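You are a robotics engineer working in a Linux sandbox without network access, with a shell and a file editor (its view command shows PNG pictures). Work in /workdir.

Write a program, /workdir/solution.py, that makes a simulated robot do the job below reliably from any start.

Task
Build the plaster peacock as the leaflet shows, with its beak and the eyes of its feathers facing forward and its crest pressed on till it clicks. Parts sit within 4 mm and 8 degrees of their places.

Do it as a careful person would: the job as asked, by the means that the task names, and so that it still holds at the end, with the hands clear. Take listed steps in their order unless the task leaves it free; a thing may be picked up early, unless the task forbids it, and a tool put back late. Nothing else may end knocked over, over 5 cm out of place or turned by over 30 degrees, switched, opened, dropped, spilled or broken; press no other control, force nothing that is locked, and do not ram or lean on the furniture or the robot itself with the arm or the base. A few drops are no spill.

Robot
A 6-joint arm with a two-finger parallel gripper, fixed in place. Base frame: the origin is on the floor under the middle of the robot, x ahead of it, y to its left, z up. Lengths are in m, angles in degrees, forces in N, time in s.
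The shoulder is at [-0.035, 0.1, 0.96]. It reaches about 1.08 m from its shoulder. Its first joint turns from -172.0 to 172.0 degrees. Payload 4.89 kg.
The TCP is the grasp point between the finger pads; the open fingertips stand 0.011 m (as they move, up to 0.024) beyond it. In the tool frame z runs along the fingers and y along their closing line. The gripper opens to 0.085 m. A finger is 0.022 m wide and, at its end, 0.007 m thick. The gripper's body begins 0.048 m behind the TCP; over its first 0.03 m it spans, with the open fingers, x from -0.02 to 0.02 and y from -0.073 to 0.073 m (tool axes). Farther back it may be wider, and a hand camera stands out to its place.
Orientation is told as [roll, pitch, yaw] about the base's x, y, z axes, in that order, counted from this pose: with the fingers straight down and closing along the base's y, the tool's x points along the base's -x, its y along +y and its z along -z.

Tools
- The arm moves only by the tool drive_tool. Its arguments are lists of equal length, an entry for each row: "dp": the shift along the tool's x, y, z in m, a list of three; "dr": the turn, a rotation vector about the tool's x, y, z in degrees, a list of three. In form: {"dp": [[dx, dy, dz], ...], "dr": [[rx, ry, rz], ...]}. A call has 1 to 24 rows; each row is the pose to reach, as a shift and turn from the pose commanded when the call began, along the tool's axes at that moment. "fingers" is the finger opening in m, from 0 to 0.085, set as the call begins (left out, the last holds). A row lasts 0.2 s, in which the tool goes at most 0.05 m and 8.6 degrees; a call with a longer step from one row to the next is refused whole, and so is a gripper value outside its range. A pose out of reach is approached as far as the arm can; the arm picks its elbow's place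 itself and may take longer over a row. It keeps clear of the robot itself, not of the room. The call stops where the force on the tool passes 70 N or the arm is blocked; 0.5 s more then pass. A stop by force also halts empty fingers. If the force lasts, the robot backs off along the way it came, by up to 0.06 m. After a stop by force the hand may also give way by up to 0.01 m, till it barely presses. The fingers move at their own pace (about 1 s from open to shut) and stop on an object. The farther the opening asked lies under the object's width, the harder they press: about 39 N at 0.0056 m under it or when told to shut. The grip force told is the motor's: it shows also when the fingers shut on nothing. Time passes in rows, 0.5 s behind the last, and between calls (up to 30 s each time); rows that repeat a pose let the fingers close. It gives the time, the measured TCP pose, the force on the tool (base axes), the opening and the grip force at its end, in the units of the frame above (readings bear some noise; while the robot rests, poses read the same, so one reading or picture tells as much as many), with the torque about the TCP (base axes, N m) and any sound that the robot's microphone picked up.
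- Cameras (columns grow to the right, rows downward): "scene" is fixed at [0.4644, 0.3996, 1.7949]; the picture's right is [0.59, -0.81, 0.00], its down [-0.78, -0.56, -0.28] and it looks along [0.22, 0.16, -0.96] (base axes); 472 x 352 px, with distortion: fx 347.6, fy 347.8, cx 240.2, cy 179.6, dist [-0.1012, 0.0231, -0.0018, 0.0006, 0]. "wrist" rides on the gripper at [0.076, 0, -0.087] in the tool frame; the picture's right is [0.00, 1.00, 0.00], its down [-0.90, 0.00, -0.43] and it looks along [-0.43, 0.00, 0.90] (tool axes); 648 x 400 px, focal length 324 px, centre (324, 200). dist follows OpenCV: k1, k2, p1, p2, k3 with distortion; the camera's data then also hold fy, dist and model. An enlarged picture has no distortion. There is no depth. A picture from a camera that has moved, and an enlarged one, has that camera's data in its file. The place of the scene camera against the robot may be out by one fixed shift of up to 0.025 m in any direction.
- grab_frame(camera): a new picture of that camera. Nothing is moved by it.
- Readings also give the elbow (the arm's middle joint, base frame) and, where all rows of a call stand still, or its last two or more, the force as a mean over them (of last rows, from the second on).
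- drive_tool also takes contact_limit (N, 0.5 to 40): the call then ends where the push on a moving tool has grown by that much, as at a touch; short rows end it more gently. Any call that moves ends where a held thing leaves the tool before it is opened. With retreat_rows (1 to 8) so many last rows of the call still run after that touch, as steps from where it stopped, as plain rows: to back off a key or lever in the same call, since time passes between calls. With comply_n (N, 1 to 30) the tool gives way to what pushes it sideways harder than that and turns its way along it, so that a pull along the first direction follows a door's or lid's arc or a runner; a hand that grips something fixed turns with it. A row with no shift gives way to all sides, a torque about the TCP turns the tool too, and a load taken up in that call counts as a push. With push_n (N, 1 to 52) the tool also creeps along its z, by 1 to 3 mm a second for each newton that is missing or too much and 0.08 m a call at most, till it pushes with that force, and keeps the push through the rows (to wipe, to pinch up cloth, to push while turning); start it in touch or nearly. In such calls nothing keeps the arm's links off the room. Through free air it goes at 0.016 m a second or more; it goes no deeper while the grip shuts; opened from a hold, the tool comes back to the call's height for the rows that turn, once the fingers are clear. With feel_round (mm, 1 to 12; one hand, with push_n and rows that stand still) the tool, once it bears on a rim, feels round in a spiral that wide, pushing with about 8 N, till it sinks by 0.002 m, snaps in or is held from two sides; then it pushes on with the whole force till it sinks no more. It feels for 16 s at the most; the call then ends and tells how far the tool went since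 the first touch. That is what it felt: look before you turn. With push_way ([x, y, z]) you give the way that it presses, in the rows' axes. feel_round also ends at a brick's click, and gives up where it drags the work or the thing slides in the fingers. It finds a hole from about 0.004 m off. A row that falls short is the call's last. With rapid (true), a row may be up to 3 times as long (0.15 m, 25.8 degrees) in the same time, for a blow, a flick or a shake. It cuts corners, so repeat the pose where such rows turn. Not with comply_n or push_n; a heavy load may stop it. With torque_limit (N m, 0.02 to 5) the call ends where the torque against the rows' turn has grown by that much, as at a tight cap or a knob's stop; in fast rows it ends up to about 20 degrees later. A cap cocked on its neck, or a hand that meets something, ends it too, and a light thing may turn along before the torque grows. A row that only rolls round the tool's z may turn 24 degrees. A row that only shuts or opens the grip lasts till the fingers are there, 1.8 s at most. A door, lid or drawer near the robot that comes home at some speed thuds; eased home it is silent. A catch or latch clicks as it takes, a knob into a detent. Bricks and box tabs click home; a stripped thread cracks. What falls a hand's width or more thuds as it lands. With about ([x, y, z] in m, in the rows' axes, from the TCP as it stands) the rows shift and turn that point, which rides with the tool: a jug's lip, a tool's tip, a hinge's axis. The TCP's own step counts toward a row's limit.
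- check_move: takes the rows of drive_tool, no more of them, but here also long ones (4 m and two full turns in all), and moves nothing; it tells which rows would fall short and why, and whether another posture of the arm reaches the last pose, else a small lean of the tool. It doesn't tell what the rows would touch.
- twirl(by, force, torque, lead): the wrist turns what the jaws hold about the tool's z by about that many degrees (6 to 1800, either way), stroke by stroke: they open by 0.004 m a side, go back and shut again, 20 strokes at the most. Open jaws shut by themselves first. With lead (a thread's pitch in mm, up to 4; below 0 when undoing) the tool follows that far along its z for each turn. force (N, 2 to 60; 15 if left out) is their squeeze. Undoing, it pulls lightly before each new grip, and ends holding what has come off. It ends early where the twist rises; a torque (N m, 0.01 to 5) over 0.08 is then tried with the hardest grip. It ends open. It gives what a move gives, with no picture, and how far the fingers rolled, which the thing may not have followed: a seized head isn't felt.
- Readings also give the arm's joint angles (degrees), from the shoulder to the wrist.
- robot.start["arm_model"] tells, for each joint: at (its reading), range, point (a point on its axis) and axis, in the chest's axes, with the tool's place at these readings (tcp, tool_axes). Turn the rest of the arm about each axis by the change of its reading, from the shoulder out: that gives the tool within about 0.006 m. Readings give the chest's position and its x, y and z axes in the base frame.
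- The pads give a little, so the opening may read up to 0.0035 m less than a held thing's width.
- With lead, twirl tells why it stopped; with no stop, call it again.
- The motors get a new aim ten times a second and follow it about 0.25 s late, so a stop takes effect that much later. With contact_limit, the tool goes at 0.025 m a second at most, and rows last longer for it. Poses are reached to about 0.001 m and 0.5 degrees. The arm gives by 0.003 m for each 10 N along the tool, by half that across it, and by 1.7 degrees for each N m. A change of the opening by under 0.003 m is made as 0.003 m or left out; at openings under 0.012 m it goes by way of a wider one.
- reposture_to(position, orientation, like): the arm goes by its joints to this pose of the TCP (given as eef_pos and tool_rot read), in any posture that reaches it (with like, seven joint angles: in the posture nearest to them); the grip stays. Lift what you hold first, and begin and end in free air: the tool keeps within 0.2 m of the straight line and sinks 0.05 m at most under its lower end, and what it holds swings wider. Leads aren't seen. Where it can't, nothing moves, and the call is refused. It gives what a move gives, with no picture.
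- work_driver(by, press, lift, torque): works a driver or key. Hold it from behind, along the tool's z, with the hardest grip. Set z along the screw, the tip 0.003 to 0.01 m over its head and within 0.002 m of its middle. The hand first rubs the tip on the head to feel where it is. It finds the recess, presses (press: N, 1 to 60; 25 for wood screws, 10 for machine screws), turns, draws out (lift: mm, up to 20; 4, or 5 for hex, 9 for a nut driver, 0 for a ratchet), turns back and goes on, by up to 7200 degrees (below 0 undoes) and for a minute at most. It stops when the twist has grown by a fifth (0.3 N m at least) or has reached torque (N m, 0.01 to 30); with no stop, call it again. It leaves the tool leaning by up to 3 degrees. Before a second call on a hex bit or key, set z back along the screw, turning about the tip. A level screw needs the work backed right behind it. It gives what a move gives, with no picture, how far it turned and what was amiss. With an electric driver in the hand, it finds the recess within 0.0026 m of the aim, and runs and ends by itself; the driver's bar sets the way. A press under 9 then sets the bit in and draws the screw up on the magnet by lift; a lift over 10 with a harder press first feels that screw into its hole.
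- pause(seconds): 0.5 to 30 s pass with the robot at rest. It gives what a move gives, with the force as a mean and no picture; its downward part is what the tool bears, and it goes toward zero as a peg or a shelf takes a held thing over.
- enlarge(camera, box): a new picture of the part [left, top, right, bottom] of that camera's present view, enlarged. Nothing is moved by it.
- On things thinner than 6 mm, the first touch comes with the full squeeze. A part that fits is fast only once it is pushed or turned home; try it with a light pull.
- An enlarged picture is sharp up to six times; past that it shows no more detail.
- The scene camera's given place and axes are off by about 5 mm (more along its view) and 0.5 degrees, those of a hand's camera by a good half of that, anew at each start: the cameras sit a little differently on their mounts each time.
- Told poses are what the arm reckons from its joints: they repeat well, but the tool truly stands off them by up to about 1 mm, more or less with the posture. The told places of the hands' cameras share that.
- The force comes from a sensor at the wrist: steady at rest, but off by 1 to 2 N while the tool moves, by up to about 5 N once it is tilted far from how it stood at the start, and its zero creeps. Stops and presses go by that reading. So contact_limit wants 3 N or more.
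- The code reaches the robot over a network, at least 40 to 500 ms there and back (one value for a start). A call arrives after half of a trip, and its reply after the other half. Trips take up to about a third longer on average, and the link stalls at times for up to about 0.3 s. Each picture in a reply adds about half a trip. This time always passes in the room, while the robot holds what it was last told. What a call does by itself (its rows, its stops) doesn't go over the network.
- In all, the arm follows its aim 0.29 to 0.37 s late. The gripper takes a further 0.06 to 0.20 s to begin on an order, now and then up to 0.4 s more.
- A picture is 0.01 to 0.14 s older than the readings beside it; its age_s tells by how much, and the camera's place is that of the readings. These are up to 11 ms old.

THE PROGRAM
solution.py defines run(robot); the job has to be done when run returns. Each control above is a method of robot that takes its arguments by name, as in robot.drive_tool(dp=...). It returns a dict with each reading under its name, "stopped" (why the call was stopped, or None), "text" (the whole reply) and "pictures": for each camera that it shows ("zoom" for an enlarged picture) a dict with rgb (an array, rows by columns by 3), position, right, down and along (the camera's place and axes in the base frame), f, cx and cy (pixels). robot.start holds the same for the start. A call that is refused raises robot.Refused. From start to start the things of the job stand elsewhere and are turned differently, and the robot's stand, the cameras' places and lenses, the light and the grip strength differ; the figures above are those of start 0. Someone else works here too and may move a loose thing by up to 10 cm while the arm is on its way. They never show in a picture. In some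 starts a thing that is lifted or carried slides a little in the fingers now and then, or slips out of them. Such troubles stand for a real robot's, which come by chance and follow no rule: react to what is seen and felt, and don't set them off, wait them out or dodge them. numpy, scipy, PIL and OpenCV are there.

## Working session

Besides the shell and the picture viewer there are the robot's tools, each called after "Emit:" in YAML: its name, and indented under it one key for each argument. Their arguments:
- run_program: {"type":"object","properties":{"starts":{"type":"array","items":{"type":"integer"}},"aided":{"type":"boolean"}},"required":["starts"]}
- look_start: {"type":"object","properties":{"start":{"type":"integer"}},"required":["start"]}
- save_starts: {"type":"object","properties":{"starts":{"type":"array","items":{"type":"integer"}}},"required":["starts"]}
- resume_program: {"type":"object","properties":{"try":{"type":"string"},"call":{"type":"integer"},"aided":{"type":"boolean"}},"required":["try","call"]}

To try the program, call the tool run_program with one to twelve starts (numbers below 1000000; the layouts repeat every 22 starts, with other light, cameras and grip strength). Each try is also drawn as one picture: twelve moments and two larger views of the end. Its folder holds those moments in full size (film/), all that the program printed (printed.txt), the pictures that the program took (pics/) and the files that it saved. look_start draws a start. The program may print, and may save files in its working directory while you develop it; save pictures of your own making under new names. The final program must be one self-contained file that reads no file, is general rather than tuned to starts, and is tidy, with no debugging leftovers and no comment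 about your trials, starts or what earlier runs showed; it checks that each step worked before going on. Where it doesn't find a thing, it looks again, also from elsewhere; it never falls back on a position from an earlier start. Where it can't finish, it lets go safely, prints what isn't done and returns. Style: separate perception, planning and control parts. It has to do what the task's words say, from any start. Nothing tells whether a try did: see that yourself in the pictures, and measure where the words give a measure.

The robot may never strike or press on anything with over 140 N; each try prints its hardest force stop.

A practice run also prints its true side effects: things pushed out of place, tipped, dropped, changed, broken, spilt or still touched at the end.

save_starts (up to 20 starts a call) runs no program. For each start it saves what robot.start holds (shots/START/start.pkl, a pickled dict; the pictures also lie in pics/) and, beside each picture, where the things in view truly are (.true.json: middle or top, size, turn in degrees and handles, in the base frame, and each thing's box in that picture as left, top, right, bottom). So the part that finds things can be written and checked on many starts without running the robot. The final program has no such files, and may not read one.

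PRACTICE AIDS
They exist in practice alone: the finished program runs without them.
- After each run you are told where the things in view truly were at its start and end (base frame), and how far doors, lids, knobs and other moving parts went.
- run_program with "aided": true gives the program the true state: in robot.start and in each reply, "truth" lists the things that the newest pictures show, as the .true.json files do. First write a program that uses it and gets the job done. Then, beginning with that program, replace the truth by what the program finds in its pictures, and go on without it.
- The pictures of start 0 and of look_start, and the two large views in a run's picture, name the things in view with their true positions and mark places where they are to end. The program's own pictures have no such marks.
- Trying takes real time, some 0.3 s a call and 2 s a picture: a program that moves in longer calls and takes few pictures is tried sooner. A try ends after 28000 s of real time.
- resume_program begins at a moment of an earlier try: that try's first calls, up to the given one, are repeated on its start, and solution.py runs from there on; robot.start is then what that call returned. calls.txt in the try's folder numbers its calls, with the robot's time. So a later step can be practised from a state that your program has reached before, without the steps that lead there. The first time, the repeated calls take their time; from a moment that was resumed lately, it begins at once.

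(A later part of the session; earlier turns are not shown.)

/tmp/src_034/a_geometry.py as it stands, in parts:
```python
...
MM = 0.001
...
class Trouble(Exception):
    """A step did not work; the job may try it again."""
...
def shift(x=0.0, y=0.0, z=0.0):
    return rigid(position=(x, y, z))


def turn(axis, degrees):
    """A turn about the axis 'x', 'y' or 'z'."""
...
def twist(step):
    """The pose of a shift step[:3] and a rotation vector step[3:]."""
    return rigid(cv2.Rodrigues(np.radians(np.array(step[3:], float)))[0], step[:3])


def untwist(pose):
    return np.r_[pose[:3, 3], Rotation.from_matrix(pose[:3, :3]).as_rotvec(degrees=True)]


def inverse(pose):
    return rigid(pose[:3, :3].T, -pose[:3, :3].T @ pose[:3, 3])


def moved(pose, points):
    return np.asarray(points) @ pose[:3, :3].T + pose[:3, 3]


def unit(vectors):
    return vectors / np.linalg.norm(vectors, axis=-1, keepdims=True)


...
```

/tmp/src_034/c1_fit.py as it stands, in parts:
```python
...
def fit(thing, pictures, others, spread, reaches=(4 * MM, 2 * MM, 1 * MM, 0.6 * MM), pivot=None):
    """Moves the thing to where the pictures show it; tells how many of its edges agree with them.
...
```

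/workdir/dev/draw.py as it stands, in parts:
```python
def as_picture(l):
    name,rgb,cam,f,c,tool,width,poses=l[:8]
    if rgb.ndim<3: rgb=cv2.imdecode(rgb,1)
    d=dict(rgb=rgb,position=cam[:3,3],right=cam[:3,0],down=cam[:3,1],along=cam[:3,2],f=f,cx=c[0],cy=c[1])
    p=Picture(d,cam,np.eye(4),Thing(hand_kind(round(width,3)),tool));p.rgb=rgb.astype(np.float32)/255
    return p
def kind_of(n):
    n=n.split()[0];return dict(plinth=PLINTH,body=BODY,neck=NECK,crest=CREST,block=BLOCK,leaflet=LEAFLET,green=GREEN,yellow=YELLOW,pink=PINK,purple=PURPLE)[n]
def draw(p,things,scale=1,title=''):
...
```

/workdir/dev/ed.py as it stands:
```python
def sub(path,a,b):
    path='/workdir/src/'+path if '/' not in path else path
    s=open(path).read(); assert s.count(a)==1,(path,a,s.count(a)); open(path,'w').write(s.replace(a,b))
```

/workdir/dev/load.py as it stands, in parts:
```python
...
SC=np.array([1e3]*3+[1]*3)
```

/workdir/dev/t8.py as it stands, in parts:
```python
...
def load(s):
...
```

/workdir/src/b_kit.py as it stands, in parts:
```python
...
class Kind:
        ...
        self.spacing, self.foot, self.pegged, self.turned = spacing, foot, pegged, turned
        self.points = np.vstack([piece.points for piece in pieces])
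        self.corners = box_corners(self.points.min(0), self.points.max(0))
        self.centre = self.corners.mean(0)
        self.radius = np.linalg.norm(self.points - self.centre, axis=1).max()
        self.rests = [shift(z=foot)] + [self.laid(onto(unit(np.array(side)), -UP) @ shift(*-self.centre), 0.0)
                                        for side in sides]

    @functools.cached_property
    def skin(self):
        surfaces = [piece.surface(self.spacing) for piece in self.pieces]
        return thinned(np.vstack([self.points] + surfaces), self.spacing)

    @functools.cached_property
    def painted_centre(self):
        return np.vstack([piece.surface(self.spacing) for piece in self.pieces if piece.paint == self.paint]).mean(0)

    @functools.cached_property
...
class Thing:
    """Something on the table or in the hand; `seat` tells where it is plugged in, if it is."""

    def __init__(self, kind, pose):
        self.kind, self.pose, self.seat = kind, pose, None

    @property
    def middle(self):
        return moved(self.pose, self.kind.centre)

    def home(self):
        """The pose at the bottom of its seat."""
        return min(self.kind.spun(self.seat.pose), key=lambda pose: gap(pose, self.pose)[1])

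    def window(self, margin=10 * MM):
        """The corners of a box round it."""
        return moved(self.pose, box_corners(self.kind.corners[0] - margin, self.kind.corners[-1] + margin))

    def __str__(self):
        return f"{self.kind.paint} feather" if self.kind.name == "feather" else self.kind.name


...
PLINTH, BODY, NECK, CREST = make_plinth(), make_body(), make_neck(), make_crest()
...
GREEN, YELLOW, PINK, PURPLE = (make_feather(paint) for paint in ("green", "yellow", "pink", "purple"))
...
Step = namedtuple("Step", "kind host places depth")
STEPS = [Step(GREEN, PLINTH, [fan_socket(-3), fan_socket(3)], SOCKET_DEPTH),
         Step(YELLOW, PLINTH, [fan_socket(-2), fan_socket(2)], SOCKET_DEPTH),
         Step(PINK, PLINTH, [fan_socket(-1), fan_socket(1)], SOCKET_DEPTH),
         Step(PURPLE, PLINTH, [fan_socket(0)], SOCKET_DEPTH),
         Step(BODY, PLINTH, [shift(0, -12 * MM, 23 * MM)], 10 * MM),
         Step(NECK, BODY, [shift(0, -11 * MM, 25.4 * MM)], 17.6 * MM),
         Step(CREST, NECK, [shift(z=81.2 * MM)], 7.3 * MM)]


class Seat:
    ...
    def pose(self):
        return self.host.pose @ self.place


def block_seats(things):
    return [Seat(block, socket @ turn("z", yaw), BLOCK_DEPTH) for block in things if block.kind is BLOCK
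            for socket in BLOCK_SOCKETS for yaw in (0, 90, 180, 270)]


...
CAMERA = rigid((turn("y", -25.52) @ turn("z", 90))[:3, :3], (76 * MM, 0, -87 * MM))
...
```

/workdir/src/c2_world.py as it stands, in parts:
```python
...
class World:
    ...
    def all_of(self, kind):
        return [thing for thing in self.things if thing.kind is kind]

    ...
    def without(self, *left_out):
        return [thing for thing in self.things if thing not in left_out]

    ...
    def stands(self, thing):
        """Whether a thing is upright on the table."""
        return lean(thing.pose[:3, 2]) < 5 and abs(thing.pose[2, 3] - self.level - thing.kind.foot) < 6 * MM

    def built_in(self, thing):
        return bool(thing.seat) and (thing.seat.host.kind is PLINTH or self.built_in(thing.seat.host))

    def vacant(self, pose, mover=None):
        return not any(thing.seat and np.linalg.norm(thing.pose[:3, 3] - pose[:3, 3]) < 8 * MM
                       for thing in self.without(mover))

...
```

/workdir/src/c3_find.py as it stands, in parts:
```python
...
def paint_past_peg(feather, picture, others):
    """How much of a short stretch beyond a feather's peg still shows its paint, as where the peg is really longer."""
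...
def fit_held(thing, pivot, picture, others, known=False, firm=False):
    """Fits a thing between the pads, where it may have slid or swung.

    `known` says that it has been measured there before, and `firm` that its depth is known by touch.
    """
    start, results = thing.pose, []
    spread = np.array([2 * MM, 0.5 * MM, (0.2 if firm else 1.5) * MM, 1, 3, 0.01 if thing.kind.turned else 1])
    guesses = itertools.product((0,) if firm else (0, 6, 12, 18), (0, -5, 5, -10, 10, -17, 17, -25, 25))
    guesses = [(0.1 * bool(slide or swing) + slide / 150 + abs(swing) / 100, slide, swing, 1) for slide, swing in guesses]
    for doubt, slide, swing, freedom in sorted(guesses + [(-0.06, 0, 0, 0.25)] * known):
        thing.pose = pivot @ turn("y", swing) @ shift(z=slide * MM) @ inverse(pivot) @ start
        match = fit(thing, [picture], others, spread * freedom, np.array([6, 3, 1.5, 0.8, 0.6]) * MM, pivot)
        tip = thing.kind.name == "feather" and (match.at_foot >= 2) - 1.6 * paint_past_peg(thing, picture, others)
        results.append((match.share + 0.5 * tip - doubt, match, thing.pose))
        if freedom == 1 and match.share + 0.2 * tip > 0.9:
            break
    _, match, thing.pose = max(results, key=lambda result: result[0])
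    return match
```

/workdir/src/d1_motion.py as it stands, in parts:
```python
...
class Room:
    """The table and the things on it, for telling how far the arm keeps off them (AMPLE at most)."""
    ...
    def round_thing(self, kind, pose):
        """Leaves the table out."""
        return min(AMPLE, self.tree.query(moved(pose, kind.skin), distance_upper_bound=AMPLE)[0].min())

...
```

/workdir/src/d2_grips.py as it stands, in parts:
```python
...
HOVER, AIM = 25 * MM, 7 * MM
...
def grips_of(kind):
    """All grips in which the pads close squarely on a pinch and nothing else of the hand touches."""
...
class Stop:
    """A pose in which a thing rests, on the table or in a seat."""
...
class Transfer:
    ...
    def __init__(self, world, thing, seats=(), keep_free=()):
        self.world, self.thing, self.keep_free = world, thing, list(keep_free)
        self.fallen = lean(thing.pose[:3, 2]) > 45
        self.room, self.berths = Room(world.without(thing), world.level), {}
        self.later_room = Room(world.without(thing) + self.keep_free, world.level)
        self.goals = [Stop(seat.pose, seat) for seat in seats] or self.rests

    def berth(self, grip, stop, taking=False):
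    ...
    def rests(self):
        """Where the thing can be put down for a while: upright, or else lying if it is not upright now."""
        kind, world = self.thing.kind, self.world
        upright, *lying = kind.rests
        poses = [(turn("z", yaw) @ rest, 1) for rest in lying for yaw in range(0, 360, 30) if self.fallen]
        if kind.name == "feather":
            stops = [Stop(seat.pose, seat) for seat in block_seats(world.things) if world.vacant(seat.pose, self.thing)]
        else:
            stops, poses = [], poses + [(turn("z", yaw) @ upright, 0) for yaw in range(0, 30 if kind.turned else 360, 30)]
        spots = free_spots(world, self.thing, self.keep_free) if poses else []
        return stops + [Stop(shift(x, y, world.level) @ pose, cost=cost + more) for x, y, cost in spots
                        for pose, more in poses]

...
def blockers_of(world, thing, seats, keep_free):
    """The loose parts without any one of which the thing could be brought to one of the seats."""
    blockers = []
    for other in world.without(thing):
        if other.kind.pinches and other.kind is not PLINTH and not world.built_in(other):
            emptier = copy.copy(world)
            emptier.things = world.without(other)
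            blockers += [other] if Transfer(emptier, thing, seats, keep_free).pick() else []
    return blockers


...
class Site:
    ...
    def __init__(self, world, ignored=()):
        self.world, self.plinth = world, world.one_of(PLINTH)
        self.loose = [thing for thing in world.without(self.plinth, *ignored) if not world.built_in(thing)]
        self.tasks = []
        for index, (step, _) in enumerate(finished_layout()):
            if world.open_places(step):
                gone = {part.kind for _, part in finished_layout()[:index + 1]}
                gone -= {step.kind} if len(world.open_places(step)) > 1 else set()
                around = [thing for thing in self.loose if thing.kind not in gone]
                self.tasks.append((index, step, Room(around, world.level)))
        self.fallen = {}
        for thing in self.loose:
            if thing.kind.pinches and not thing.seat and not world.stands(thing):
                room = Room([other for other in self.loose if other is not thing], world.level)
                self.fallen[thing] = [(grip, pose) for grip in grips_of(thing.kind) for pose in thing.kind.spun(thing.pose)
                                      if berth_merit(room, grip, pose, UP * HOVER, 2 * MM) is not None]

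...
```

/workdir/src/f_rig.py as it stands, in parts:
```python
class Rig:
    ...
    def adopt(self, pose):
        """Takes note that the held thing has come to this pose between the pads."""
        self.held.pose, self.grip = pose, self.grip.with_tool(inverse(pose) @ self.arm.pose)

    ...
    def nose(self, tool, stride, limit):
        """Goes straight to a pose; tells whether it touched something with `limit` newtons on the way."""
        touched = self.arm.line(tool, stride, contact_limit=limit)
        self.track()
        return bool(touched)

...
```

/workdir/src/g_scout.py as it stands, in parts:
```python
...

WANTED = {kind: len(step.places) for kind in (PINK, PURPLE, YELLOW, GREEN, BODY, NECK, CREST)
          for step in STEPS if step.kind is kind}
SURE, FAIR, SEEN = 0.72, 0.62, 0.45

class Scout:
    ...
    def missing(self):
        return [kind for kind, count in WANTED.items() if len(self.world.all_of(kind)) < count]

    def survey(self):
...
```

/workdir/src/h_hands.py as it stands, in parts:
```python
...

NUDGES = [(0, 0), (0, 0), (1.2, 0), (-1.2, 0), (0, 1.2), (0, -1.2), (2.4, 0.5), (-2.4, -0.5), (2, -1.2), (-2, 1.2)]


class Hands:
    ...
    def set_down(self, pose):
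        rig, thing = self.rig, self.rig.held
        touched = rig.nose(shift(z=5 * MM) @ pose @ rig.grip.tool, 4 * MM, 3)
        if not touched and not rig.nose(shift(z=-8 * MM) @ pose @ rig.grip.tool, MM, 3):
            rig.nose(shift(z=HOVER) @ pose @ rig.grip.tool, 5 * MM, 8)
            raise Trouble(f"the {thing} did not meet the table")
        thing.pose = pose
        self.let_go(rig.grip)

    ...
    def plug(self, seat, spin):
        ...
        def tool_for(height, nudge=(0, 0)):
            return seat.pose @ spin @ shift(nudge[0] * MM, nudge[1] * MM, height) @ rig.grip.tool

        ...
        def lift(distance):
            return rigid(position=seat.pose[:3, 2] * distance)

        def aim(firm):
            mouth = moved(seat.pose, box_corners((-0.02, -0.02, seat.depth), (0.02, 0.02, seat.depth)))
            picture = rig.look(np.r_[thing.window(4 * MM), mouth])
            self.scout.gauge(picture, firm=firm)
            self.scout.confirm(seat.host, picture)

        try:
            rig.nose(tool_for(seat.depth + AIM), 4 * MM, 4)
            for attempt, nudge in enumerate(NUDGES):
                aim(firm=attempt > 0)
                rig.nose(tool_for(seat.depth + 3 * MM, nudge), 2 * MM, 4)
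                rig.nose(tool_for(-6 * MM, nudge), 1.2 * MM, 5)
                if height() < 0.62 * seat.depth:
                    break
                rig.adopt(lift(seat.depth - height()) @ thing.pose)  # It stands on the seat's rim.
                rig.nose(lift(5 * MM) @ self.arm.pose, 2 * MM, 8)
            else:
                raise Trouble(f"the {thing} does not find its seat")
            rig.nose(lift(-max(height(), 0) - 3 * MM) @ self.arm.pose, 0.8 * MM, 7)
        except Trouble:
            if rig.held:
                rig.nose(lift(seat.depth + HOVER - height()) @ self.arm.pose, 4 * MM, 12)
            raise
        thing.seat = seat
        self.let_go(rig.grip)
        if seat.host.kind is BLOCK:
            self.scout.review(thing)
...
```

View /workdir/m0.png

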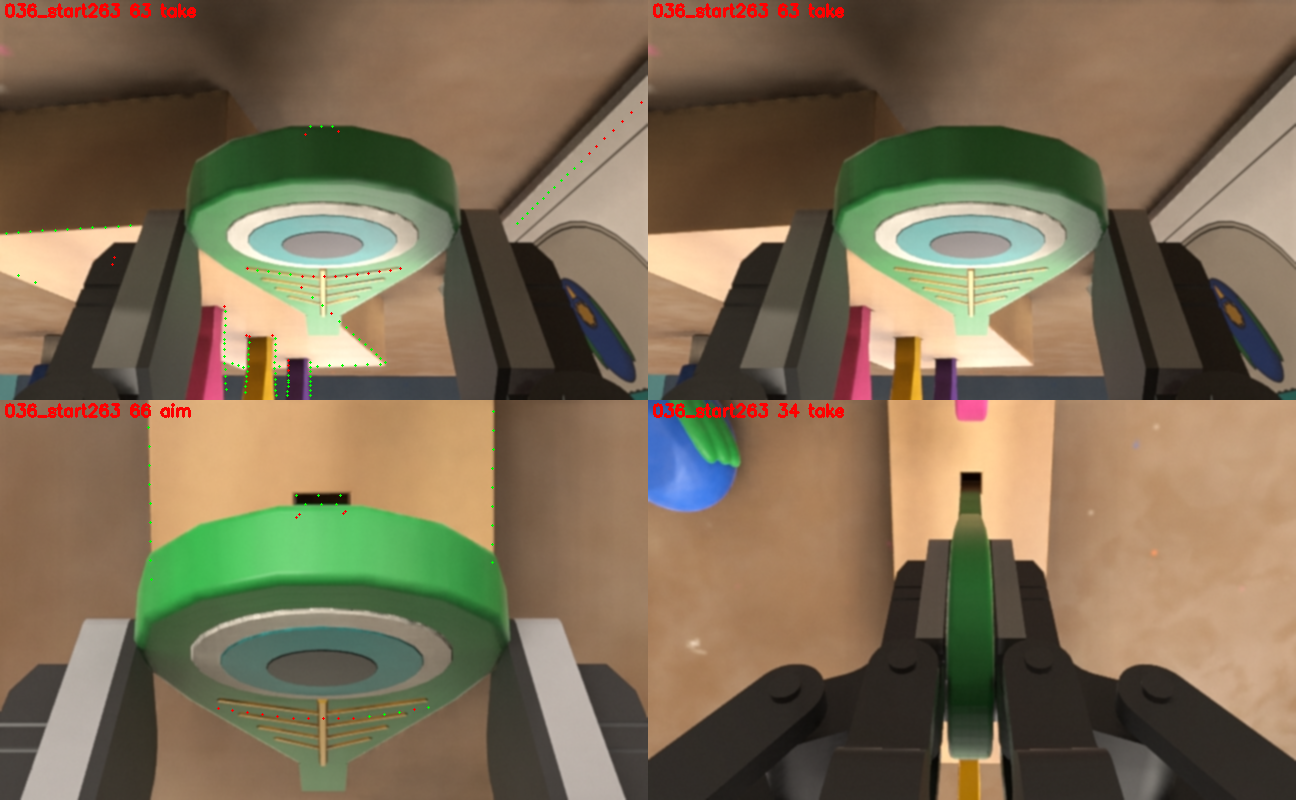

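```bash
cd /workdir && cat dev/load.py && cat > dev/t35.py <<'E'
import re,glob,sys,numpy as np
n=0
for f in sorted(glob.glob('runs/03[2-9]_*/debug.txt')+glob.glob('runs/04*_*/debug.txt')):
    if sys.argv[1:] and not any(a in f for a in sys.argv[1:]): continue
    prev=None
    for l in open(f):
        m=re.search(r'#\[(\d+)\] fit_held (.*?) (\d\.\d+)/(\d+) \[(.*?)\]\s+TRUE \[(.*?)\] tilt (\S+)',l)
        if 'close_on' in l: prev=None;co=l.split('close_on')[1].strip()[:70]
        if not m: continue
        n+=1
        st=np.array(m[5].split(),float);er=np.array(m[6].split(),float)
        if np.linalg.norm(er)>40: continue
        big=np.linalg.norm(st[:3])>5 or np.linalg.norm(st[3:])>5
        bad=np.linalg.norm(er)>3.2
        if (big and 'feather' in m[2]) or (bad and not prev): print(f.split('/')[1][:12],m[1],m[2],m[3],m[4],'step',st,'err',er,m[7],'BAD' if bad else '')
        prev=bad
print(n)
E
python dev/t35.py | sed 's/  */ /g' | cut -c1-150
```

```text
import glob,pickle,sys,time,os
for _f in sorted(glob.glob('/workdir/src/*.py')): exec(compile(open(_f).read(),_f,'exec'))
np.set_printoptions(precision=2,suppress=True,linewidth=170)
sys.path.insert(0,'/workdir');from mont import mont
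SC=np.array([1e3]*3+[1]*3)
032_start139 65 yellow feather 0.85 79 step [ 1.3 -0. -0. -0. -0.7 0.1] err [-1.2 0.4 -5.2] 40/41.0 BAD
032_start139 79 pink feather 0.79 82 step [-3.4 -0.5 -0.1 -0.2 1.8 0.7] err [ 2.3 0.3 -8.4] 1/1.6 BAD
032_start139 118 body 0.77 135 step [ 0.1 0.3 -0.1 -2. -0.1 -0.3] err [ 0.4 2.8 -1.5] 3/2.3 BAD
032_start146 58 yellow feather 0.76 51 step [ 0.6 -0.2 0. -0.1 -0.3 1.1] err [ 0.7 -0.2 -5.3] 2/0.7 BAD
032_start146 70 yellow feather 0.81 69 step [ 0.2 0.1 0. -0.1 -0.1 0.2] err [-0.6 -0.1 -4.4] 2/0.1 BAD
032_start146 73 yellow feather 0.94 65 step [10.7 -0.8 0.5 -0.4 -6.1 0.1] err [-1. -0.1 0.2] 6/5.9 
032_start146 97 pink feather 0.87 78 step [ 0. 0.1 -0.1 0.1 -0. -0.1] err [ 0.4 -0.7 -3.4] 0/0.0 BAD
032_start146 106 pink feather 0.93 59 step [ 1.6 0. 0.1 -0.1 -0.9 -0. ] err [ 1.8 0.7 -3.7] 19/19.4 BAD
032_start146 127 purple feather 0.69 48 step [ 7.2 0.3 0.1 0.3 -3.8 0.2] err [-2.1 0.5 -7.2] 4/3.6 BAD
033_start224 29 green feather 0.83 65 step [-1.9 -0.1 -5.9 -0.2 0.5 -0.5] err [-0.9 -0.7 -1.1] 1/0.5 
033_start224 40 green feather 0.72 76 step [-4.9 -0.2 0. -0.1 2.6 0.1] err [ 2.5 0.1 -7.7] 4/2.9 BAD
033_start224 48 green feather 0.91 112 step [ 3.7 -0.1 0.6 -0. -1.9 0. ] err [ 2.8 0.1 -3.6] 57/58.0 BAD
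033_start224 67 yellow feather 0.90 82 step [ 3.2 -0.1 0.3 -0. -1.7 0.3] err [ 2.3 -0.6 -3.1] 39/38.0 BAD
033_start224 103 body 0.53 135 step [ 0.4 -0.6 0.4 0.4 -1.3 0.6] err [-0. 2.5 -3. ] 0/2.2 BAD
033_start225 91 body 0.93 135 step [ 0.2 -0.6 -0.4 -0.7 0.1 0. ] err [ 0. 3.2 -1.4] 0/0.5 BAD
033_start226 72 pink feather 0.91 65 step [-1.7 0.1 -0. 0. 0.9 -0. ] err [ 1.7 0.1 -3.7] 22/21.2 BAD
033_start226 79 purple feather 0.88 57 step [13.2 -0. 0.9 0.3 -7.7 -0.4] err [-4.4 0.1 0.3] 0/7.6 BAD
033_start226 105 purple feather 0.91 33 step [ -3.3 -0.4 -11.5 -0.1 0. -0.2] err [-5.9 0. 3.2] 9/0.2 BAD
033_start226 110 purple feather 0.88 57 step [-11.2 -0.6 1. -0.4 6. -0.3] err [ 1.1 0.4 -1. ] 7/5.9 
033_start229 61 yellow feather 0.92 62 step [-4. -0. 0.4 -0.1 2.1 -0. ] err [-2.3 0.8 -3. ] 37/37.7 BAD
033_start229 77 pink feather 0.81 75 step [ 0.2 -0.1 0. -0. -0.1 0. ] err [ 1.4 0.7 -4.6] 20/19.8 BAD
033_start230 39 green feather 0.94 81 step [-2.6 0.1 -0.1 0. 1.3 0.2] err [ 1.7 -0.5 -3.4] 1/1.6 BAD
033_start230 75 pink feather 0.78 83 step [ 2.4 0. -0.1 0. -1.3 -0. ] err [-1.6 -0.4 -6.5] 21/21.3 BAD
033_start230 99 body 0.93 135 step [ 0.4 -1.3 -1.4 -1.8 -1.8 -0.1] err [ 0.4 3.3 -0.2] 2/2.7 BAD
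033_start231 87 body 0.80 124 step [ 0.8 0.6 0.7 -0.7 0.7 -0.3] err [-2.1 -2. -2.4] 0/0.5 BAD
033_start231 94 body 0.96 137 step [-0.7 -1.2 -0.1 -0.7 -0.4 0.1] err [ 0.8 4.4 -1.4] 0/0.3 BAD
033_start232 34 green feather 0.91 78 step [-2.9 -0.3 0.3 -0.2 1.5 0.2] err [ -3.6 0.4 -10.5] 53/58.9 BAD
033_start232 36 green feather 0.97 73 step [-8.2 0.1 0.8 0.1 4. 0. ] err [ 0.2 -0.2 -0.7] 54/55.6 
034_start233 28 green feather 0.93 74 step [ 0.2 -0.1 -0.1 0.5 -0. 0.8] err [-2.8 -0.2 -5.1] 0/0.5 BAD
034_start236 29 green feather 0.80 60 step [ 3. -0.3 -5.8 -0.1 -2. 0.2] err [-0.4 0.5 5.3] 0/1.8 BAD
034_start236 58 green feather 0.88 68 step [-4.6 -0.2 0. -0.1 2.4 -0.2] err [ 1.3 1.1 -4.1] 58/57.7 BAD
034_start239 28 green feather 0.88 93 step [-2.2 -0.2 -0.1 -0.1 1.1 -0.2] err [ 0.1 0.6 -4.1] 0/1.3 BAD
034_start240 29 green feather 0.93 98 step [-3.2 -0.1 0.3 -0.1 1.7 -0. ] err [-3.4 0.6 -1.2] 59/58.4 BAD
034_start240 104 yellow feather 0.96 82 step [ 0.1 0.4 1.8 -0.5 -0. -0.1] err [-0. -1.2 -3.2] 1/0.7 BAD
034_start240 117 pink feather 0.93 81 step [-1.8 -0.1 -0. -0.2 0.9 0.1] err [ 1.7 0.2 -5. ] 0/0.8 BAD
034_start245 58 pink feather 0.92 84 step [-0.5 -0.2 -0. -0.1 0.3 -0. ] err [ 1.5 0.5 -4.6] 20/20.1 BAD
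035_start233 29 green feather 0.94 72 step [ 0.2 -0.4 -0.1 0.4 -0. 0.6] err [-3.5 -0.2 -2.3] 1/0.8 BAD
035_start233 78 yellow feather 0.94 112 step [ 0.5 -0.2 -0. -0.6 0. 0.2] err [-1.5 -1.3 -2.6] 90/89.2 BAD
035_start233 128 yellow feather 0.92 79 step [ 1.3 -0.1 -0. -0.1 -0.7 0.1] err [-0.9 1.8 -4.6] 40/40.3 BAD
035_start233 156 pink feather 0.80 82 step [-2.6 -0.1 -0.1 -0.1 1.4 0.1] err [ 3.3 0.5 -5.7] 20/21.5 BAD
035_start233 164 purple feather 0.83 72 step [-7.2 0.1 0.1 0. 3.8 0. ] err [ 4.9 0.1 -6.1] 4/4.3 BAD
035_start233 170 body 0.94 133 step [-0.2 -0.8 -0.3 -0.4 -0.6 0.4] err [-0.5 4.3 -0.6] 0/0.0 BAD
035_start233 190 body 0.87 126 step [-0.6 0.8 1.3 -0.7 0.4 -0.3] err [-2.7 -1.3 -1.4] 0/0.7 BAD
035_start233 197 body 0.92 134 step [-0.2 -0.6 0.3 -0.1 -0.4 -0. ] err [ 0.1 4.7 -1.2] 0/0.2 BAD
035_start233 220 neck 0.97 124 step [ -2.4 -5.8 1.9 -11.3 2.9 2.1] err [ 1.1 1.8 -3.2] 91/91.4 BAD
035_start233 236 neck 0.89 132 step [ 0.3 0.7 -0.5 0.1 -0. -1.4] err [-0.9 -1.8 -2.5] 92/91.7 BAD
035_start233 243 neck 0.17 112 step [ 5.6 1.9 -5. 0.5 -8.9 -1.7] err [0.3 3.8 1.3] 91/100.2 BAD
035_start233 279 neck 0.94 108 step [ 0.1 0.3 0.1 0.3 -0.1 0. ] err [ 2.3 2.1 -1.5] 1/0.6 BAD
035_start235 223 body 0.92 145 step [ 1.8 -0.2 -0.2 -0.4 -0.5 0.2] err [-0.9 3.5 -0.7] 0/0.1 BAD
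035_start236 31 green feather 0.84 68 step [-4.5 -0.1 0. -0. 2.3 -0.1] err [ 0.6 0.7 -4.6] 57/57.5 BAD
035_start236 68 yellow feather 0.90 80 step [ 5.7 0. 0.6 0.2 -2.9 0.3] err [ 2.2 0.1 -6.3] 36/36.9 BAD
035_start236 91 purple feather 0.92 66 step [ 2.6 -0.4 -0. -0.2 -1.4 -0.4] err [-1.7 0.1 -5. ] 2/1.6 BAD
035_start236 166 neck 0.83 89 step [ 0.2 -0.3 0.1 2.4 -0.2 0.2] err [-0.9 1.6 -3.7] 2/2.1 BAD
035_start237 219 body 0.93 134 step [ 0.2 -0.9 0.8 -0.3 0.4 -0.4] err [-0.8 3.1 -0.6] 0/0.2 BAD
035_start239 37 green feather 0.88 83 step [-1.8 -0.1 -0. -0.1 1. 0.2] err [ 0.7 0.6 -4.1] 1/1.0 BAD
035_start239 100 yellow feather 0.98 110 step [-0.8 -6.8 0.2 -4.2 0.3 -0.7] err [ 0.4 -0.9 -1.1] 3/4.1 
035_start239 139 yellow feather 0.97 76 step [ 3.9 0. -6.2 -0.8 -2.3 0.3] err [-0.6 -0.7 -2.6] 3/2.6 
035_start239 142 yellow feather 0.99 76 step [-0. -0.5 -0.2 -0.2 -0. 0. ] err [-0.3 -1.6 -2.8] 0/0.2 BAD
035_start240 63 green feather 0.65 15 step [ 0. 0.1 0.6 0.1 -0. -0. ] err [-0.6 -4.4 0.3] 95/89.4 BAD
035_start240 74 green feather 0.95 86 step [-2.3 -0.6 -0.3 -0.2 1.1 -0.6] err [ 2.1 0.1 -5.4] 1/1.0 BAD
035_start245 57 green feather 0.91 223 step [ 0.2 13.2 -0.4 7.6 -0.1 0.1] err [-0.7 1. 0.1] 8/7.6 
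035_start245 161 yellow feather 0.90 84 step [ 1.5 -0.2 -0. 0.1 -0.8 0.7] err [-1.6 0.7 -4.5] 1/0.6 BAD
035_start245 171 yellow feather 0.98 82 step [ 1. -0.1 0. 0. -0.5 0.1] err [ 2.1 0.4 -3.9] 41/39.6 BAD
035_start245 187 pink feather 0.91 70 step [-1. -0.2 -0. 0.2 0.6 0.1] err [ 0.5 -0.4 -5. ] 1/0.9 BAD
036_start255 107 purple feather 0.93 44 step [10.9 0.9 0.7 0.3 -6.5 1. ] err [-3.7 -0.8 0.2] 0/6.7 BAD
036_start255 109 purple feather 0.90 49 step [-10.7 -0.5 0.5 -0.3 6.3 0.1] err [ 0.2 -0.7 0. ] 7/6.2 
036_start255 119 body 0.90 134 step [-0.3 -0.4 0. -0.7 0. -0.3] err [ 0.6 2.9 -1.5] 0/0.2 BAD
036_start258 55 yellow feather 0.88 83 step [ 1.5 -0.1 -0. -0.1 -0.8 -0.1] err [-1.5 -1. -5.2] 39/41.0 BAD
036_start258 72 pink feather 0.93 82 step [-1.6 -0.1 -0. -0.1 0.8 0.1] err [ 0.9 -0.9 -4.8] 20/20.8 BAD
036_start258 82 pink feather 0.73 52 step [-4.1 -0.5 0. -0.3 2.1 0.2] err [ 1.5 -1.5 -7.5] 19/18.2 BAD
036_start259 54 yellow feather 0.94 82 step [ 0.7 -0.2 -0. -0.1 -0.3 -0.1] err [-1.6 -0.9 -3.5] 41/40.6 BAD
036_start259 88 purple feather 0.80 70 step [ 4.9 -0.1 0. -0.1 -2.6 0. ] err [-2.7 -0.1 -5.1] 3/2.9 BAD
036_start259 98 body 0.84 138 step [ 0. 0.1 -0.1 -0. -0.1 -0. ] err [-1.4 2.5 -1.6] 0/0.3 BAD
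036_start262 44 green feather 0.84 116 step [ 4.3 -0.3 0.7 -0.2 -2.2 0.2] err [ 3.7 0.3 -3.3] 57/57.4 BAD
036_start262 50 yellow feather 0.91 86 step [ 2.5 -0.2 -0.1 0.4 -1.3 0.1] err [-0.5 0.7 -4.8] 0/1.2 BAD
036_start262 93 body 0.94 125 step [ 0.1 0.2 1. -0.8 0.5 -0.3] err [ 0.1 -2.3 -3.2] 0/1.5 BAD
036_start262 100 body 0.96 138 step [-0.2 -1.3 -0.1 -0.7 -0.2 0.1] err [-0. 3.4 -1.9] 0/0.7 BAD
036_start262 115 neck 0.90 102 step [ 0.4 0.8 1.1 0.4 -1.9 0.2] err [ 2.6 -1.2 -2.5] 91/89.5 BAD
036_start262 123 neck 0.88 101 step [-0.1 -0.1 0.2 0.1 0.1 0. ] err [ 0.2 1.4 -3.1] 0/0.1 BAD
036_start263 34 green feather 0.67 49 step [ 4.4 -0.4 -11.8 -0.1 -3.6 0.5] err [ 0.6 0.1 12.2] 0/3.8 BAD
036_start263 63 green feather 0.35 20 step [ 0. 45.6 12.3 28.4 -0. 0.1] err [ 0.2 -17.4 4.1] 90/61.7 BAD
036_start263 124 pink feather 0.56 75 step [-0. -0. 0. -0. 0. 0.1] err [0.2 0.3 9. ] 1/0.3 BAD
036_start267 82 body 0.92 130 step [-0.1 -1.5 0.2 -0.6 0.1 -0.5] err [-0.2 2.7 -1.9] 0/0.2 BAD
1141
```

```bash
cd /workdir && export OMP_NUM_THREADS=1 && cat dev/draw.py && cat > dev/t36.py <<'E'
exec(open('/workdir/dev/load.py').read());exec(open('/workdir/dev/draw.py').read())
log=pickle.load(open('runs/036_start263/log.pkl','rb'));e=log[63];pic=as_picture(e)
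things=[Thing(kind_of(n),p) for n,p in e[7]];t=things[0]
p0=t.pose@inverse(twist(np.array([0,45.6,12.3,28.4,0,.1])/SC))
pivot=e[5]@shift(0,0,.02)
for sw in (0,-5,5,-25,25):
    t.pose=pivot@turn('y',sw)@inverse(pivot)@p0
    m=fit(t,[pic],things,np.array([2*MM,.5*MM,1.5*MM,1,3,1]),np.array([6,3,1.5,.8,.6])*MM,pivot)
    print(sw,m,paint_past_peg(t,pic,things),untwist(inverse(p0)@t.pose)*SC)
t.pose=p0
eye=moved(inverse(p0),pic.camera[:3,3]);print(eye,[abs(p.across@unit(eye-p.centre)) for p in t.kind.pieces])
cv2.imwrite('m0.png',draw(pic,[t],1,''))
for g in grips_of(GREEN):
    cam=(g.tool@CAMERA)[:3,3]
    if abs(g.tool[0,1])>.9 and g.tool[2,3]>.05 and g.touch[0,3]==0 and g.tool[0,1]>0: print(round(g.cost,2),(g.tool[:3,2]).round(2),(cam*1e3).round(),g.shows_peg,round(abs(unit(cam-GREEN.pieces[0].centre)[1]),2))
E
python dev/t36.py
```

```text
def as_picture(l):
    name,rgb,cam,f,c,tool,width,poses=l[:8]
    if rgb.ndim<3: rgb=cv2.imdecode(rgb,1)
    d=dict(rgb=rgb,position=cam[:3,3],right=cam[:3,0],down=cam[:3,1],along=cam[:3,2],f=f,cx=c[0],cy=c[1])
    p=Picture(d,cam,np.eye(4),Thing(hand_kind(round(width,3)),tool));p.rgb=rgb.astype(np.float32)/255
    return p
def kind_of(n):
    n=n.split()[0];return dict(plinth=PLINTH,body=BODY,neck=NECK,crest=CREST,block=BLOCK,leaflet=LEAFLET,green=GREEN,yellow=YELLOW,pink=PINK,purple=PURPLE)[n]
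def draw(p,things,scale=1,title=''):
    im=cv2.resize((p.rgb[:,:,::-1]*255).astype(np.uint8),None,fx=scale,fy=scale,interpolation=cv2.INTER_CUBIC)
    for t in things:
        if (moved(inverse(p.camera),t.middle)[2]<.03): continue
        e=Edges(t,p,things,MM)
        for (x,y),s in zip(e.pixels*scale,e.seen): cv2.circle(im,(int(x),int(y)),1,(0,255,0) if s else (0,0,255),-1)
    cv2.putText(im,title,(4,16),0,.55,(0,0,255),2)
    return im
0 Match(found=np.int64(21), expected=np.int64(100), at_foot=np.int64(0)) 0.0 [ 0.25  7.31  0.43  5.45  0.16 -1.74]
-5 Match(found=np.int64(64), expected=np.int64(106), at_foot=np.int64(0)) 0.0 [ 0.12 -0.76 -3.53 -0.99 -0.3   0.32]
5 Match(found=np.int64(65), expected=np.int64(107), at_foot=np.int64(0)) 0.0 [ 0.23  0.02 -1.61 -0.21 -0.21  0.25]
-25 Match(found=np.int64(63), expected=np.int64(106), at_foot=np.int64(0)) 0.0 [ 0.1  -1.03 -3.59 -1.18 -0.32  0.31]
25 Match(found=np.int64(7), expected=np.int64(21), at_foot=np.int64(3)) 0.0 [-0.02 43.92 16.19 28.52  0.05 -0.13]
[-0.   -0.04  0.22] [np.float64(0.2581121229609393), np.float64(0.0011210676957941457), np.float64(0.2644738926008276), np.float64(0.26151006124465426), np.float64(0.2584214473457233)]
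2.0 [ 0.  0. -1.] [  0.  76. 200.] True 0.52
2.03 [ 0.   -0.17 -0.98] [  0.  93. 185.] True 0.65
2.03 [ 0.    0.17 -0.98] [  0.  56. 212.] True 0.38
2.12 [ 0.   -0.34 -0.94] [  0. 108. 168.] True 0.76
2.12 [ 0.    0.34 -0.94] [  0.  35. 220.] True 0.23
2.27 [ 0.   -0.5  -0.87] [  0. 119. 148.] True 0.85
2.27 [ 0.    0.5  -0.87] [  0.  12. 224.] False 0.08
2.47 [ 0.   -0.64 -0.77] [  0. 127. 126.] True 0.93
2.47 [ 0.    0.64 -0.77] [  0. -11. 224.] False 0.07
2.74 [ 0.   -0.77 -0.64] [  0. 131. 104.] False 0.98
2.74 [ 0.    0.77 -0.64] [  0. -33. 220.] True 0.22
3.07 [ 0.   -0.87 -0.5 ] [  0. 131.  81.] False 1.0
3.07 [ 0.    0.87 -0.5 ] [  0. -55. 212.] True 0.37
3.45 [ 0.   -0.94 -0.34] [  0. 127.  58.] False 0.99
3.45 [ 0.    0.94 -0.34] [  0. -75. 201.] False 0.51
3.9 [ 0.   -0.98 -0.17] [  0. 119.  37.] False 0.95
3.9 [ 0.    0.98 -0.17] [  0. -92. 186.] False 0.64
4.4 [ 0.   -0.5   0.87] [  0. -12. -38.] True 0.11
4.4 [ 0.   -0.64  0.77] [  0.  11. -38.] True 0.09
4.4 [ 0.   -0.77  0.64] [  0.  33. -34.] True 0.29
4.4 [ 0.   -0.87  0.5 ] [  0.  55. -26.] False 0.47
4.4 [ 0.   -0.94  0.34] [  0.  75. -15.] False 0.64
4.4 [ 0.   -0.98  0.17] [ 0. 92. -0.] False 0.77
4.4 [ 0. -1. -0.] [  0. 107.  17.] False 0.88
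4.4 [ 0.  1. -0.] [   0. -107.  169.] False 0.75
4.4 [0.   0.98 0.17] [   0. -119.  149.] False 0.85
4.4 [0.   0.94 0.34] [   0. -127.  128.] False 0.92
4.4 [0.   0.87 0.5 ] [   0. -131.  105.] False 0.97
4.4 [0.   0.77 0.64] [   0. -131.   82.] False 1.0
4.4 [0.   0.64 0.77] [   0. -127.   60.] False 0.99
4.4 [0.   0.5  0.87] [   0. -119.   38.] False 0.96
```

```bash
cd /workdir && grep -n -A70 "TAKE neck" runs/036_start262/debug.txt | cut -c1-190 | sed 's/  */ /g' | head -75; grep -c "TAKE neck" runs/03[3-6]*/debug.txt | tr '\n' ' '
```

```text
163:1210 c335 TAKE neck 1 [507.5 478.8 785. ]
164-1224 c339 #[107] on_table neck 1.00/122 [ 1.7 -1.1 0.5 0.2 0.2 0.1] TRUE [ 0.2 -0.8 -1.5] tilt 0/0.3
165-1234 c343 close_on neck cost 0.37 tool [ 0. 6. 86.1 -23.5 23.5 87.8] w 17.6/17.4 sq 15
166-1240 c345 #[108] fit_held neck 0.98/120 [ 0.9 -0.1 0.4 -0.5 -0.4 0.2] TRUE [-0.6 -1.5 -1.5] tilt 1/0.5
167-1240 c345 PUT neck 1
168-1265 c349 #[110] fit_held neck 0.77/131 [-0.9 -4.9 -0.1 -3.3 0.6 0.1] TRUE [ 0.1 -0.8 -2. ] tilt 4/3.2
169-1278 c351 nose set_down 3 touched; short by [-4.4 -0.2 -7.9 -0. 0.3 0.1] F [-0.5 0.9 1.7]
170:1283 c353 TAKE neck 1 [806. 256. 785.]
171-1296 c357 #112 recognise neck 0.94 at [822.2 216.4 749.9] yaw 23 up -0.03
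172-1315 c363 #[114] on_table neck 0.99/156 [ 0.2 0.1 0. 0.1 -0.2 0.1] TRUE [ 0.9 -0.1 -1.6] tilt 91/91.3
173-1323 c367 close_on neck cost 1.47 tool [-12.6 1.3 43.7 -43.8 4.2 163.6] w 22.7/22.6 sq 16
174-1330 c369 #[115] fit_held neck 0.90/102 [ 0.4 0.8 1.1 0.4 -1.9 0.2] TRUE [ 2.6 -1.2 -2.5] tilt 91/89.5
175-1330 c369 PUT neck 1
176-1353 c374 #[117] fit_held neck 0.91/102 [ 0.2 -0.9 -0.4 -1.9 -0.7 0. ] TRUE [ 2.4 -0.5 -2.5] tilt 2/2.1
177-1363 c376 nose set_down 3 touched; short by [-4.1 0. -9. 0. 0.2 0.3] F [0. 1.3 2. ]
178:1368 c378 TAKE neck 1 [818. 244. 785.]
179-1381 c383 #[119] on_table neck 0.93/130 [-0.1 -1.1 0.2 -0.4 -0.2 1.3] TRUE [ 0.1 0.8 -1.3] tilt 0/0.4
180-1391 c387 close_on neck cost 0.00 tool [ 0. -1. 78. -0. 0. -90.] w 17.6/17.4 sq 16
181-1398 c389 #[120] fit_held neck 0.92/133 [-0.1 -0.3 1.6 0.1 -0.2 0.2] TRUE [ 0.5 0.9 -2.4] tilt 0/0.5
182-1398 c389 PUT neck 1
183-1409 c392 #[122] fit_held neck 0.87/116 [-0. 0.2 0.1 0.2 -0. -0. ] TRUE [ 0.5 0.7 -2.4] tilt 0/1.0
184-1409 c392 #[121] fit_seated body 0.93/58 [ 0.2 0.3 -0.2 0.5 -0.1 0.4] TRUE [ 0.5 1.1 -1.4] tilt 0/0.3
185-1414 c393 nose 4 False off [ 0.9 -0.5 24.4 -0.2 0.1 0.2] F [-0.3 0.6 0.7] sq 15
186-1418 c394 #[123] fit_held neck 0.88/101 [-0.1 -0.1 0.2 0.1 0.1 0. ] TRUE [ 0.2 1.4 -3.1] tilt 0/0.1
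187-1418 c394 #[123] fit_seated body 0.88/60 [0.2 0. 0.5 0.3 0.1 0.7] TRUE [ 0.4 1.3 -2.2] tilt 0/0.1
188-1425 c395 nose 4 False off [-0.2 0.3 20.5 0.1 0. -0.1] F [-0. 0.4 0.8] sq 16
189-1433 c396 nose 5 True off [-0.5 -0.4 0.5 0.1 0. -0.1] F [-0.1 0.6 1.2] sq 16
190-1437 c397 nose 7 False off [-0.5 -0.7 0.4 -0. 0. -0.1] F [-0.5 0.9 7.2] sq 16
191-1443 c399 SHORT line 8 [-0.5 -0.5 3.7 0. 0. 0. ] [ 45.1 39.2 70.2 109.6 90.3 -147. ]
192-1452 c404 #[124, 125] on_table plinth 0.93/277 [ 0.3 0.1 0.1 -0.4 -0.2 -0.1] TRUE [-0.4 0.4 -0.9] tilt 0/0.4
193-1452 c404 #[124, 125] fit_seated neck 0.97/129 [-0.1 0.9 -1.6 0.5 -0.1 -0.1] TRUE [-0.2 0.3 -0.5] tilt 0/0.4
194-1457 c404 TAKE crest 1 [717.8 367.6 750.3]
195-1488 c412 #[128] on_table crest 0.91/144 [-2.1 2.1 0. 0. -0. 0. ] TRUE [-0.7 0.3 -1.3] tilt 0/0.0
196-1496 c416 close_on crest cost 0.10 tool [ 0.2 0. 31. -0. -0. 90. ] w 18.4/17.6 sq 16
197-1502 c418 #[129] fit_held crest 0.96/137 [ 0.7 0.7 0.7 0.7 -0.4 -0. ] TRUE [-0.4 0.2 -1.6] tilt 1/0.6
198-1502 c418 PUT crest 1
199-1529 c423 #[131] fit_held crest 0.78/137 [-0. 0.4 -0.1 0.3 0. -0. ] TRUE [-0.2 -0. -1.5] tilt 1/0.4
200-1529 c423 #[130] fit_seated neck 0.98/48 [-0.7 0.6 -1.7 -0. 0. 0.6] TRUE [ 0.2 0.2 -0.4] tilt 0/0.2
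201-1534 c424 nose 4 False off [ 0.2 0.2 14.4 0.3 0.2 0.1] F [-0.1 -0.4 1.2] sq 16
202-1538 c425 #[132] fit_held crest 0.78/152 [-0. -0. 0. 0.2 0. -0. ] TRUE [ 0.1 -0.4 -2.2] tilt 1/0.7
203-1538 c425 #[132] fit_seated neck 0.97/30 [-0.4 0.8 0.4 0.8 0. 0. ] TRUE [ 0. 0.6 -2.4] tilt 0/0.7
204-1544 c426 nose 4 False off [ 0.2 -0.4 10.2 0.1 -0.1 0.1] F [-0.4 -0.6 0.7] sq 16
205-1549 c427 nose 5 True off [-0.3 0.3 0.5 0.2 -0.1 0.1] F [-0.3 -0.4 1.8] sq 16
206-1554 c428 nose 7 False off [-0.4 0.7 0.3 0.3 -0. 0.1] F [-0.3 -0.8 7. ] sq 16
207-1560 c430 SHORT line 8 [-0.1 0.4 3.8 0. 0. 0. ] [ 44.5 38.4 65.7 102.9 88.9 -147.9]
208-1570 c435 #[133, 134] on_table plinth 0.91/171 [-0.3 0.4 -0.6 -0.6 -0.2 -0. ] TRUE [-0. -0.2 -0.2] tilt 0/0.6
209-1570 c435 #[133, 134] fit_seated crest 0.82/247 [-0.7 0.4 0.4 0.7 0.7 -0. ] TRUE [-0.1 -0.5 -0.7] tilt 0/0.9
210-1596 c442 nose press 5 touched; short by [ 0.4 -0.3 -7.9 -0. -0. -0.2] F [ 0.1 -0.2 1.5]
211-1603 c443 SAYS ['heard: snap']
212-1603 c443 nose press 14 touched; short by [ 0.2 0.5 -11.3 -0.1 -0. 0.1] F [ 0. -0.1 1.7]
213-1624 c450 #[135, 136] on_table plinth 0.91/295 [ 0.2 0.1 -0.3 -0.4 -0.2 0.1] TRUE [-0.2 -0.1 -0.5] tilt 0/0.5
214-1624 c450 #[135, 136] fit_seated pink feather 1.00/396 [ 0.5 -0.6 0.9 0.1 -2.8 0.4] TRUE [ 0.9 0.3 -0.4] tilt 23/23.0
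215-1624 c450 #[135, 136] fit_seated pink feather 1.00/391 [-0.6 -0.7 1.1 -0.2 3.3 -1.1] TRUE [ 0.1 0.7 -0.3] tilt 23/23.1
216-1624 c450 #[135, 136] fit_seated yellow feather 1.00/351 [-0.3 -0.7 1.2 -0. 3.3 -1.4] TRUE [-0. -0.1 -0.4] tilt 43/43.1
217-1624 c450 #[135, 136] fit_seated yellow feather 0.99/393 [ 0.3 0.2 1.1 0.2 -2.9 1.1] TRUE [ 0.8 0.8 -0.8] tilt 43/43.1
218-1624 c450 #[135, 136] fit_seated green feather 0.99/315 [ 0. 0.3 1.5 -0.2 3.4 -0.6] TRUE [-0.7 -0.2 -1.4] tilt 63/63.2
219-1624 c450 #[135, 136] fit_seated green feather 0.99/384 [-0.1 -0.2 1.2 0.1 -2.9 1.1] TRUE [ 0.8 0.6 -0.8] tilt 63/63.2
220-1624 c450 #[135, 136] fit_seated body 0.91/116 [ 0.3 0.3 -2. 1.3 -0.1 0.7] TRUE [0.2 0.7 1. ] tilt 0/0.9
221-1624 c450 #[135, 136] fit_seated purple feather 0.99/390 [ 0.5 -0.6 0.8 0.1 0.2 -0.4] TRUE [-0.1 0. -0.9] tilt 0/0.3
222-1625 c450 #[135, 136] fit_seated neck 0.93/84 [-0.4 -0.4 1.1 -1. 0.3 0.2] TRUE [-0.1 0.9 -0.1] tilt 0/0.1
223-1626 c450 #[135, 136] fit_seated crest 0.79/91 [-0.3 -0.3 1. -0.7 -0.1 -0. ] TRUE [ 0.1 -0.5 -0.5] tilt 0/0.6
224-1634 c452 END
runs/033_start223/debug.txt:0 runs/033_start224/debug.txt:1 runs/033_start225/debug.txt:1 runs/033_start226/debug.txt:1 runs/033_start229/debug.txt:1 runs/033_start230/debug.txt:1 runs/033_start231/debug.txt:1 runs/033_start232/debug.txt:1 runs/034_start233/debug.txt:0 runs/034_start235/debug.txt:0 runs/034_start236/debug.txt:0 runs/034_start237/debug.txt:0 runs/034_start239/debug.txt:0 runs/034_start240/debug.txt:0 runs/034_start241/debug.txt:0 runs/034_start245/debug.txt:0 runs/035_start233/debug.txt:8 runs/035_start235/debug.txt:2 runs/035_start236/debug.txt:7 runs/035_start237/debug.txt:0 runs/035_start239/debug.txt:4 runs/035_start240/debug.txt:0 runs/035_start241/debug.txt:0 runs/035_start245/debug.txt:3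 runs/036_start255/debug.txt:1 runs/036_start257/debug.txt:1 runs/036_start258/debug.txt:1 runs/036_start259/debug.txt:1 runs/036_start261/debug.txt:1 runs/036_start262/debug.txt:3 runs/036_start263/debug.txt:0 runs/036_start267/debug.txt:1 
```

```bash
cd /workdir && cp -r src /tmp/src_036 && cat > /tmp/e1.py <<'E'
exec(open('/workdir/dev/ed.py').read())
sub('c3_find.py','''        results.append((match.share + 0.5 * tip - doubt, match, thing.pose))
''','''        results.append((match.share * (1 + 0.55 * tip) - doubt, match, thing.pose))
''')
sub('d2_grips.py','''    @functools.cached_property
    def shows_peg(self):''','''    @property
    def slid(self):
        """How far the pads are from where they were planned, along the thing."""
        return abs((self.tool @ self.touch)[2, 3] - (self.plan.tool @ self.touch)[2, 3])

    @functools.cached_property
    def shows_peg(self):''')
sub('d2_grips.py','''        self.goals = [Stop(seat.pose, seat) for seat in seats] or self.rests
''','''        self.goals = self.uncovered(seats) if seats else self.rests

    def uncovered(self, seats):
        """Stops at those of the seats that no loose part lies across."""
        loose = [other for other in self.world.without(self.thing) if other.kind in PARTS and not other.seat]
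        room = Room(loose, self.world.level)
        return [Stop(seat.pose, seat) for seat in seats if all(
            room.round_thing(self.thing.kind, seat.pose @ shift(z=height)) > 3 * MM
            for height in np.linspace(0, seat.depth + HOVER, 6))]
''')
sub('d2_grips.py','''            stops = [Stop(seat.pose, seat) for seat in block_seats(world.things) if world.vacant(seat.pose, self.thing)]
''','''            stops = self.uncovered(seat for seat in block_seats(world.things) if world.vacant(seat.pose, self.thing))
''')
sub('b_kit.py','''         Step(CREST, NECK, [shift(z=81.2 * MM)], 7.3 * MM)]
''','''         Step(CREST, NECK, [shift(z=81.2 * MM)], 7.3 * MM)]
PARTS = {step.kind: len(step.places) for step in STEPS}
''')
sub('g_scout.py','''WANTED = {kind: len(step.places) for kind in (PINK, PURPLE, YELLOW, GREEN, BODY, NECK, CREST)
          for step in STEPS if step.kind is kind}
''','')
sub('g_scout.py','''        return [kind for kind, count in WANTED.items() if len(self.world.all_of(kind)) < count]
''','''        """The kinds of which parts are still to be found, the easiest to tell first."""
        kinds = (PINK, PURPLE, YELLOW, GREEN, BODY, NECK, CREST)
        return [kind for kind in kinds if len(self.world.all_of(kind)) < PARTS[kind]]
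''')
import re
for f in ('g_scout.py',):
    s=open('/workdir/src/'+f).read();open('/workdir/src/'+f,'w').write(s.replace('WANTED','PARTS'))
sub('d2_grips.py','if other.kind.pinches and other.kind is not PLINTH and not world.built_in(other):','if other.kind in PARTS and not world.built_in(other):')
sub('d2_grips.py','if thing.kind.pinches and not thing.seat and not world.stands(thing):','if thing.kind in PARTS and not thing.seat and not world.stands(thing):')
sub('h_hands.py','rig.nose(shift(z=-8 * MM) @ pose @ rig.grip.tool, MM, 3)','rig.nose(shift(z=-18 * MM) @ pose @ rig.grip.tool, 1.3 * MM, 3)')
s=open('/workdir/src/h_hands.py').read()
a=s.index('        try:\n            rig.nose(tool_for(seat.depth + AIM)');b=s.index('            else:\n                raise Trouble(f"the {thing} does not find')
s=s[:a]+'''        def lower(nudge):
            rig.nose(tool_for(seat.depth + 3 * MM, nudge), 2 * MM, 4)
            rig.nose(tool_for(-6 * MM, nudge), 1.2 * MM, 5)

        def rise_from_rim():
            rig.adopt(lift(seat.depth - height()) @ thing.pose)
            rig.nose(lift(5 * MM) @ self.arm.pose, 2 * MM, 8)
            aim(firm=True)

        try:
            rig.nose(tool_for(seat.depth + AIM), 4 * MM, 4)
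            aim(firm=False)
            if thing.kind.name == "feather" and rig.grip.slid > 3 * MM:  # Its length is hard to see; it is felt.
                lower(BESIDE)
                rise_from_rim()
            for nudge in NUDGES:
                lower(nudge)
                if height() < 0.62 * seat.depth:
                    break
                rise_from_rim()
'''+s[b:]
s=s.replace("(2, -1.2), (-2, 1.2)]\n","(2, -1.2), (-2, 1.2)]\nBESIDE = (0, 4)\n")
open('/workdir/src/h_hands.py','w').write(s)
E
python /tmp/e1.py && grep -n "WANTED" -r src dev/debug.py dev/drops.py dev/dry.py dev/truthworld.py; awk 'length>120{print FILENAME": "FNR": "length}' src/*.py
```

```text
src/c3_find.py: 276: 123
src/c3_find.py: 361: 122
src/d1_motion.py: 162: 121
src/d1_motion.py: 273: 121
src/d2_grips.py: 165: 122
src/d2_grips.py: 329: 123
src/e_control.py: 31: 121
src/g_scout.py: 96: 127
src/g_scout.py: 113: 131
```

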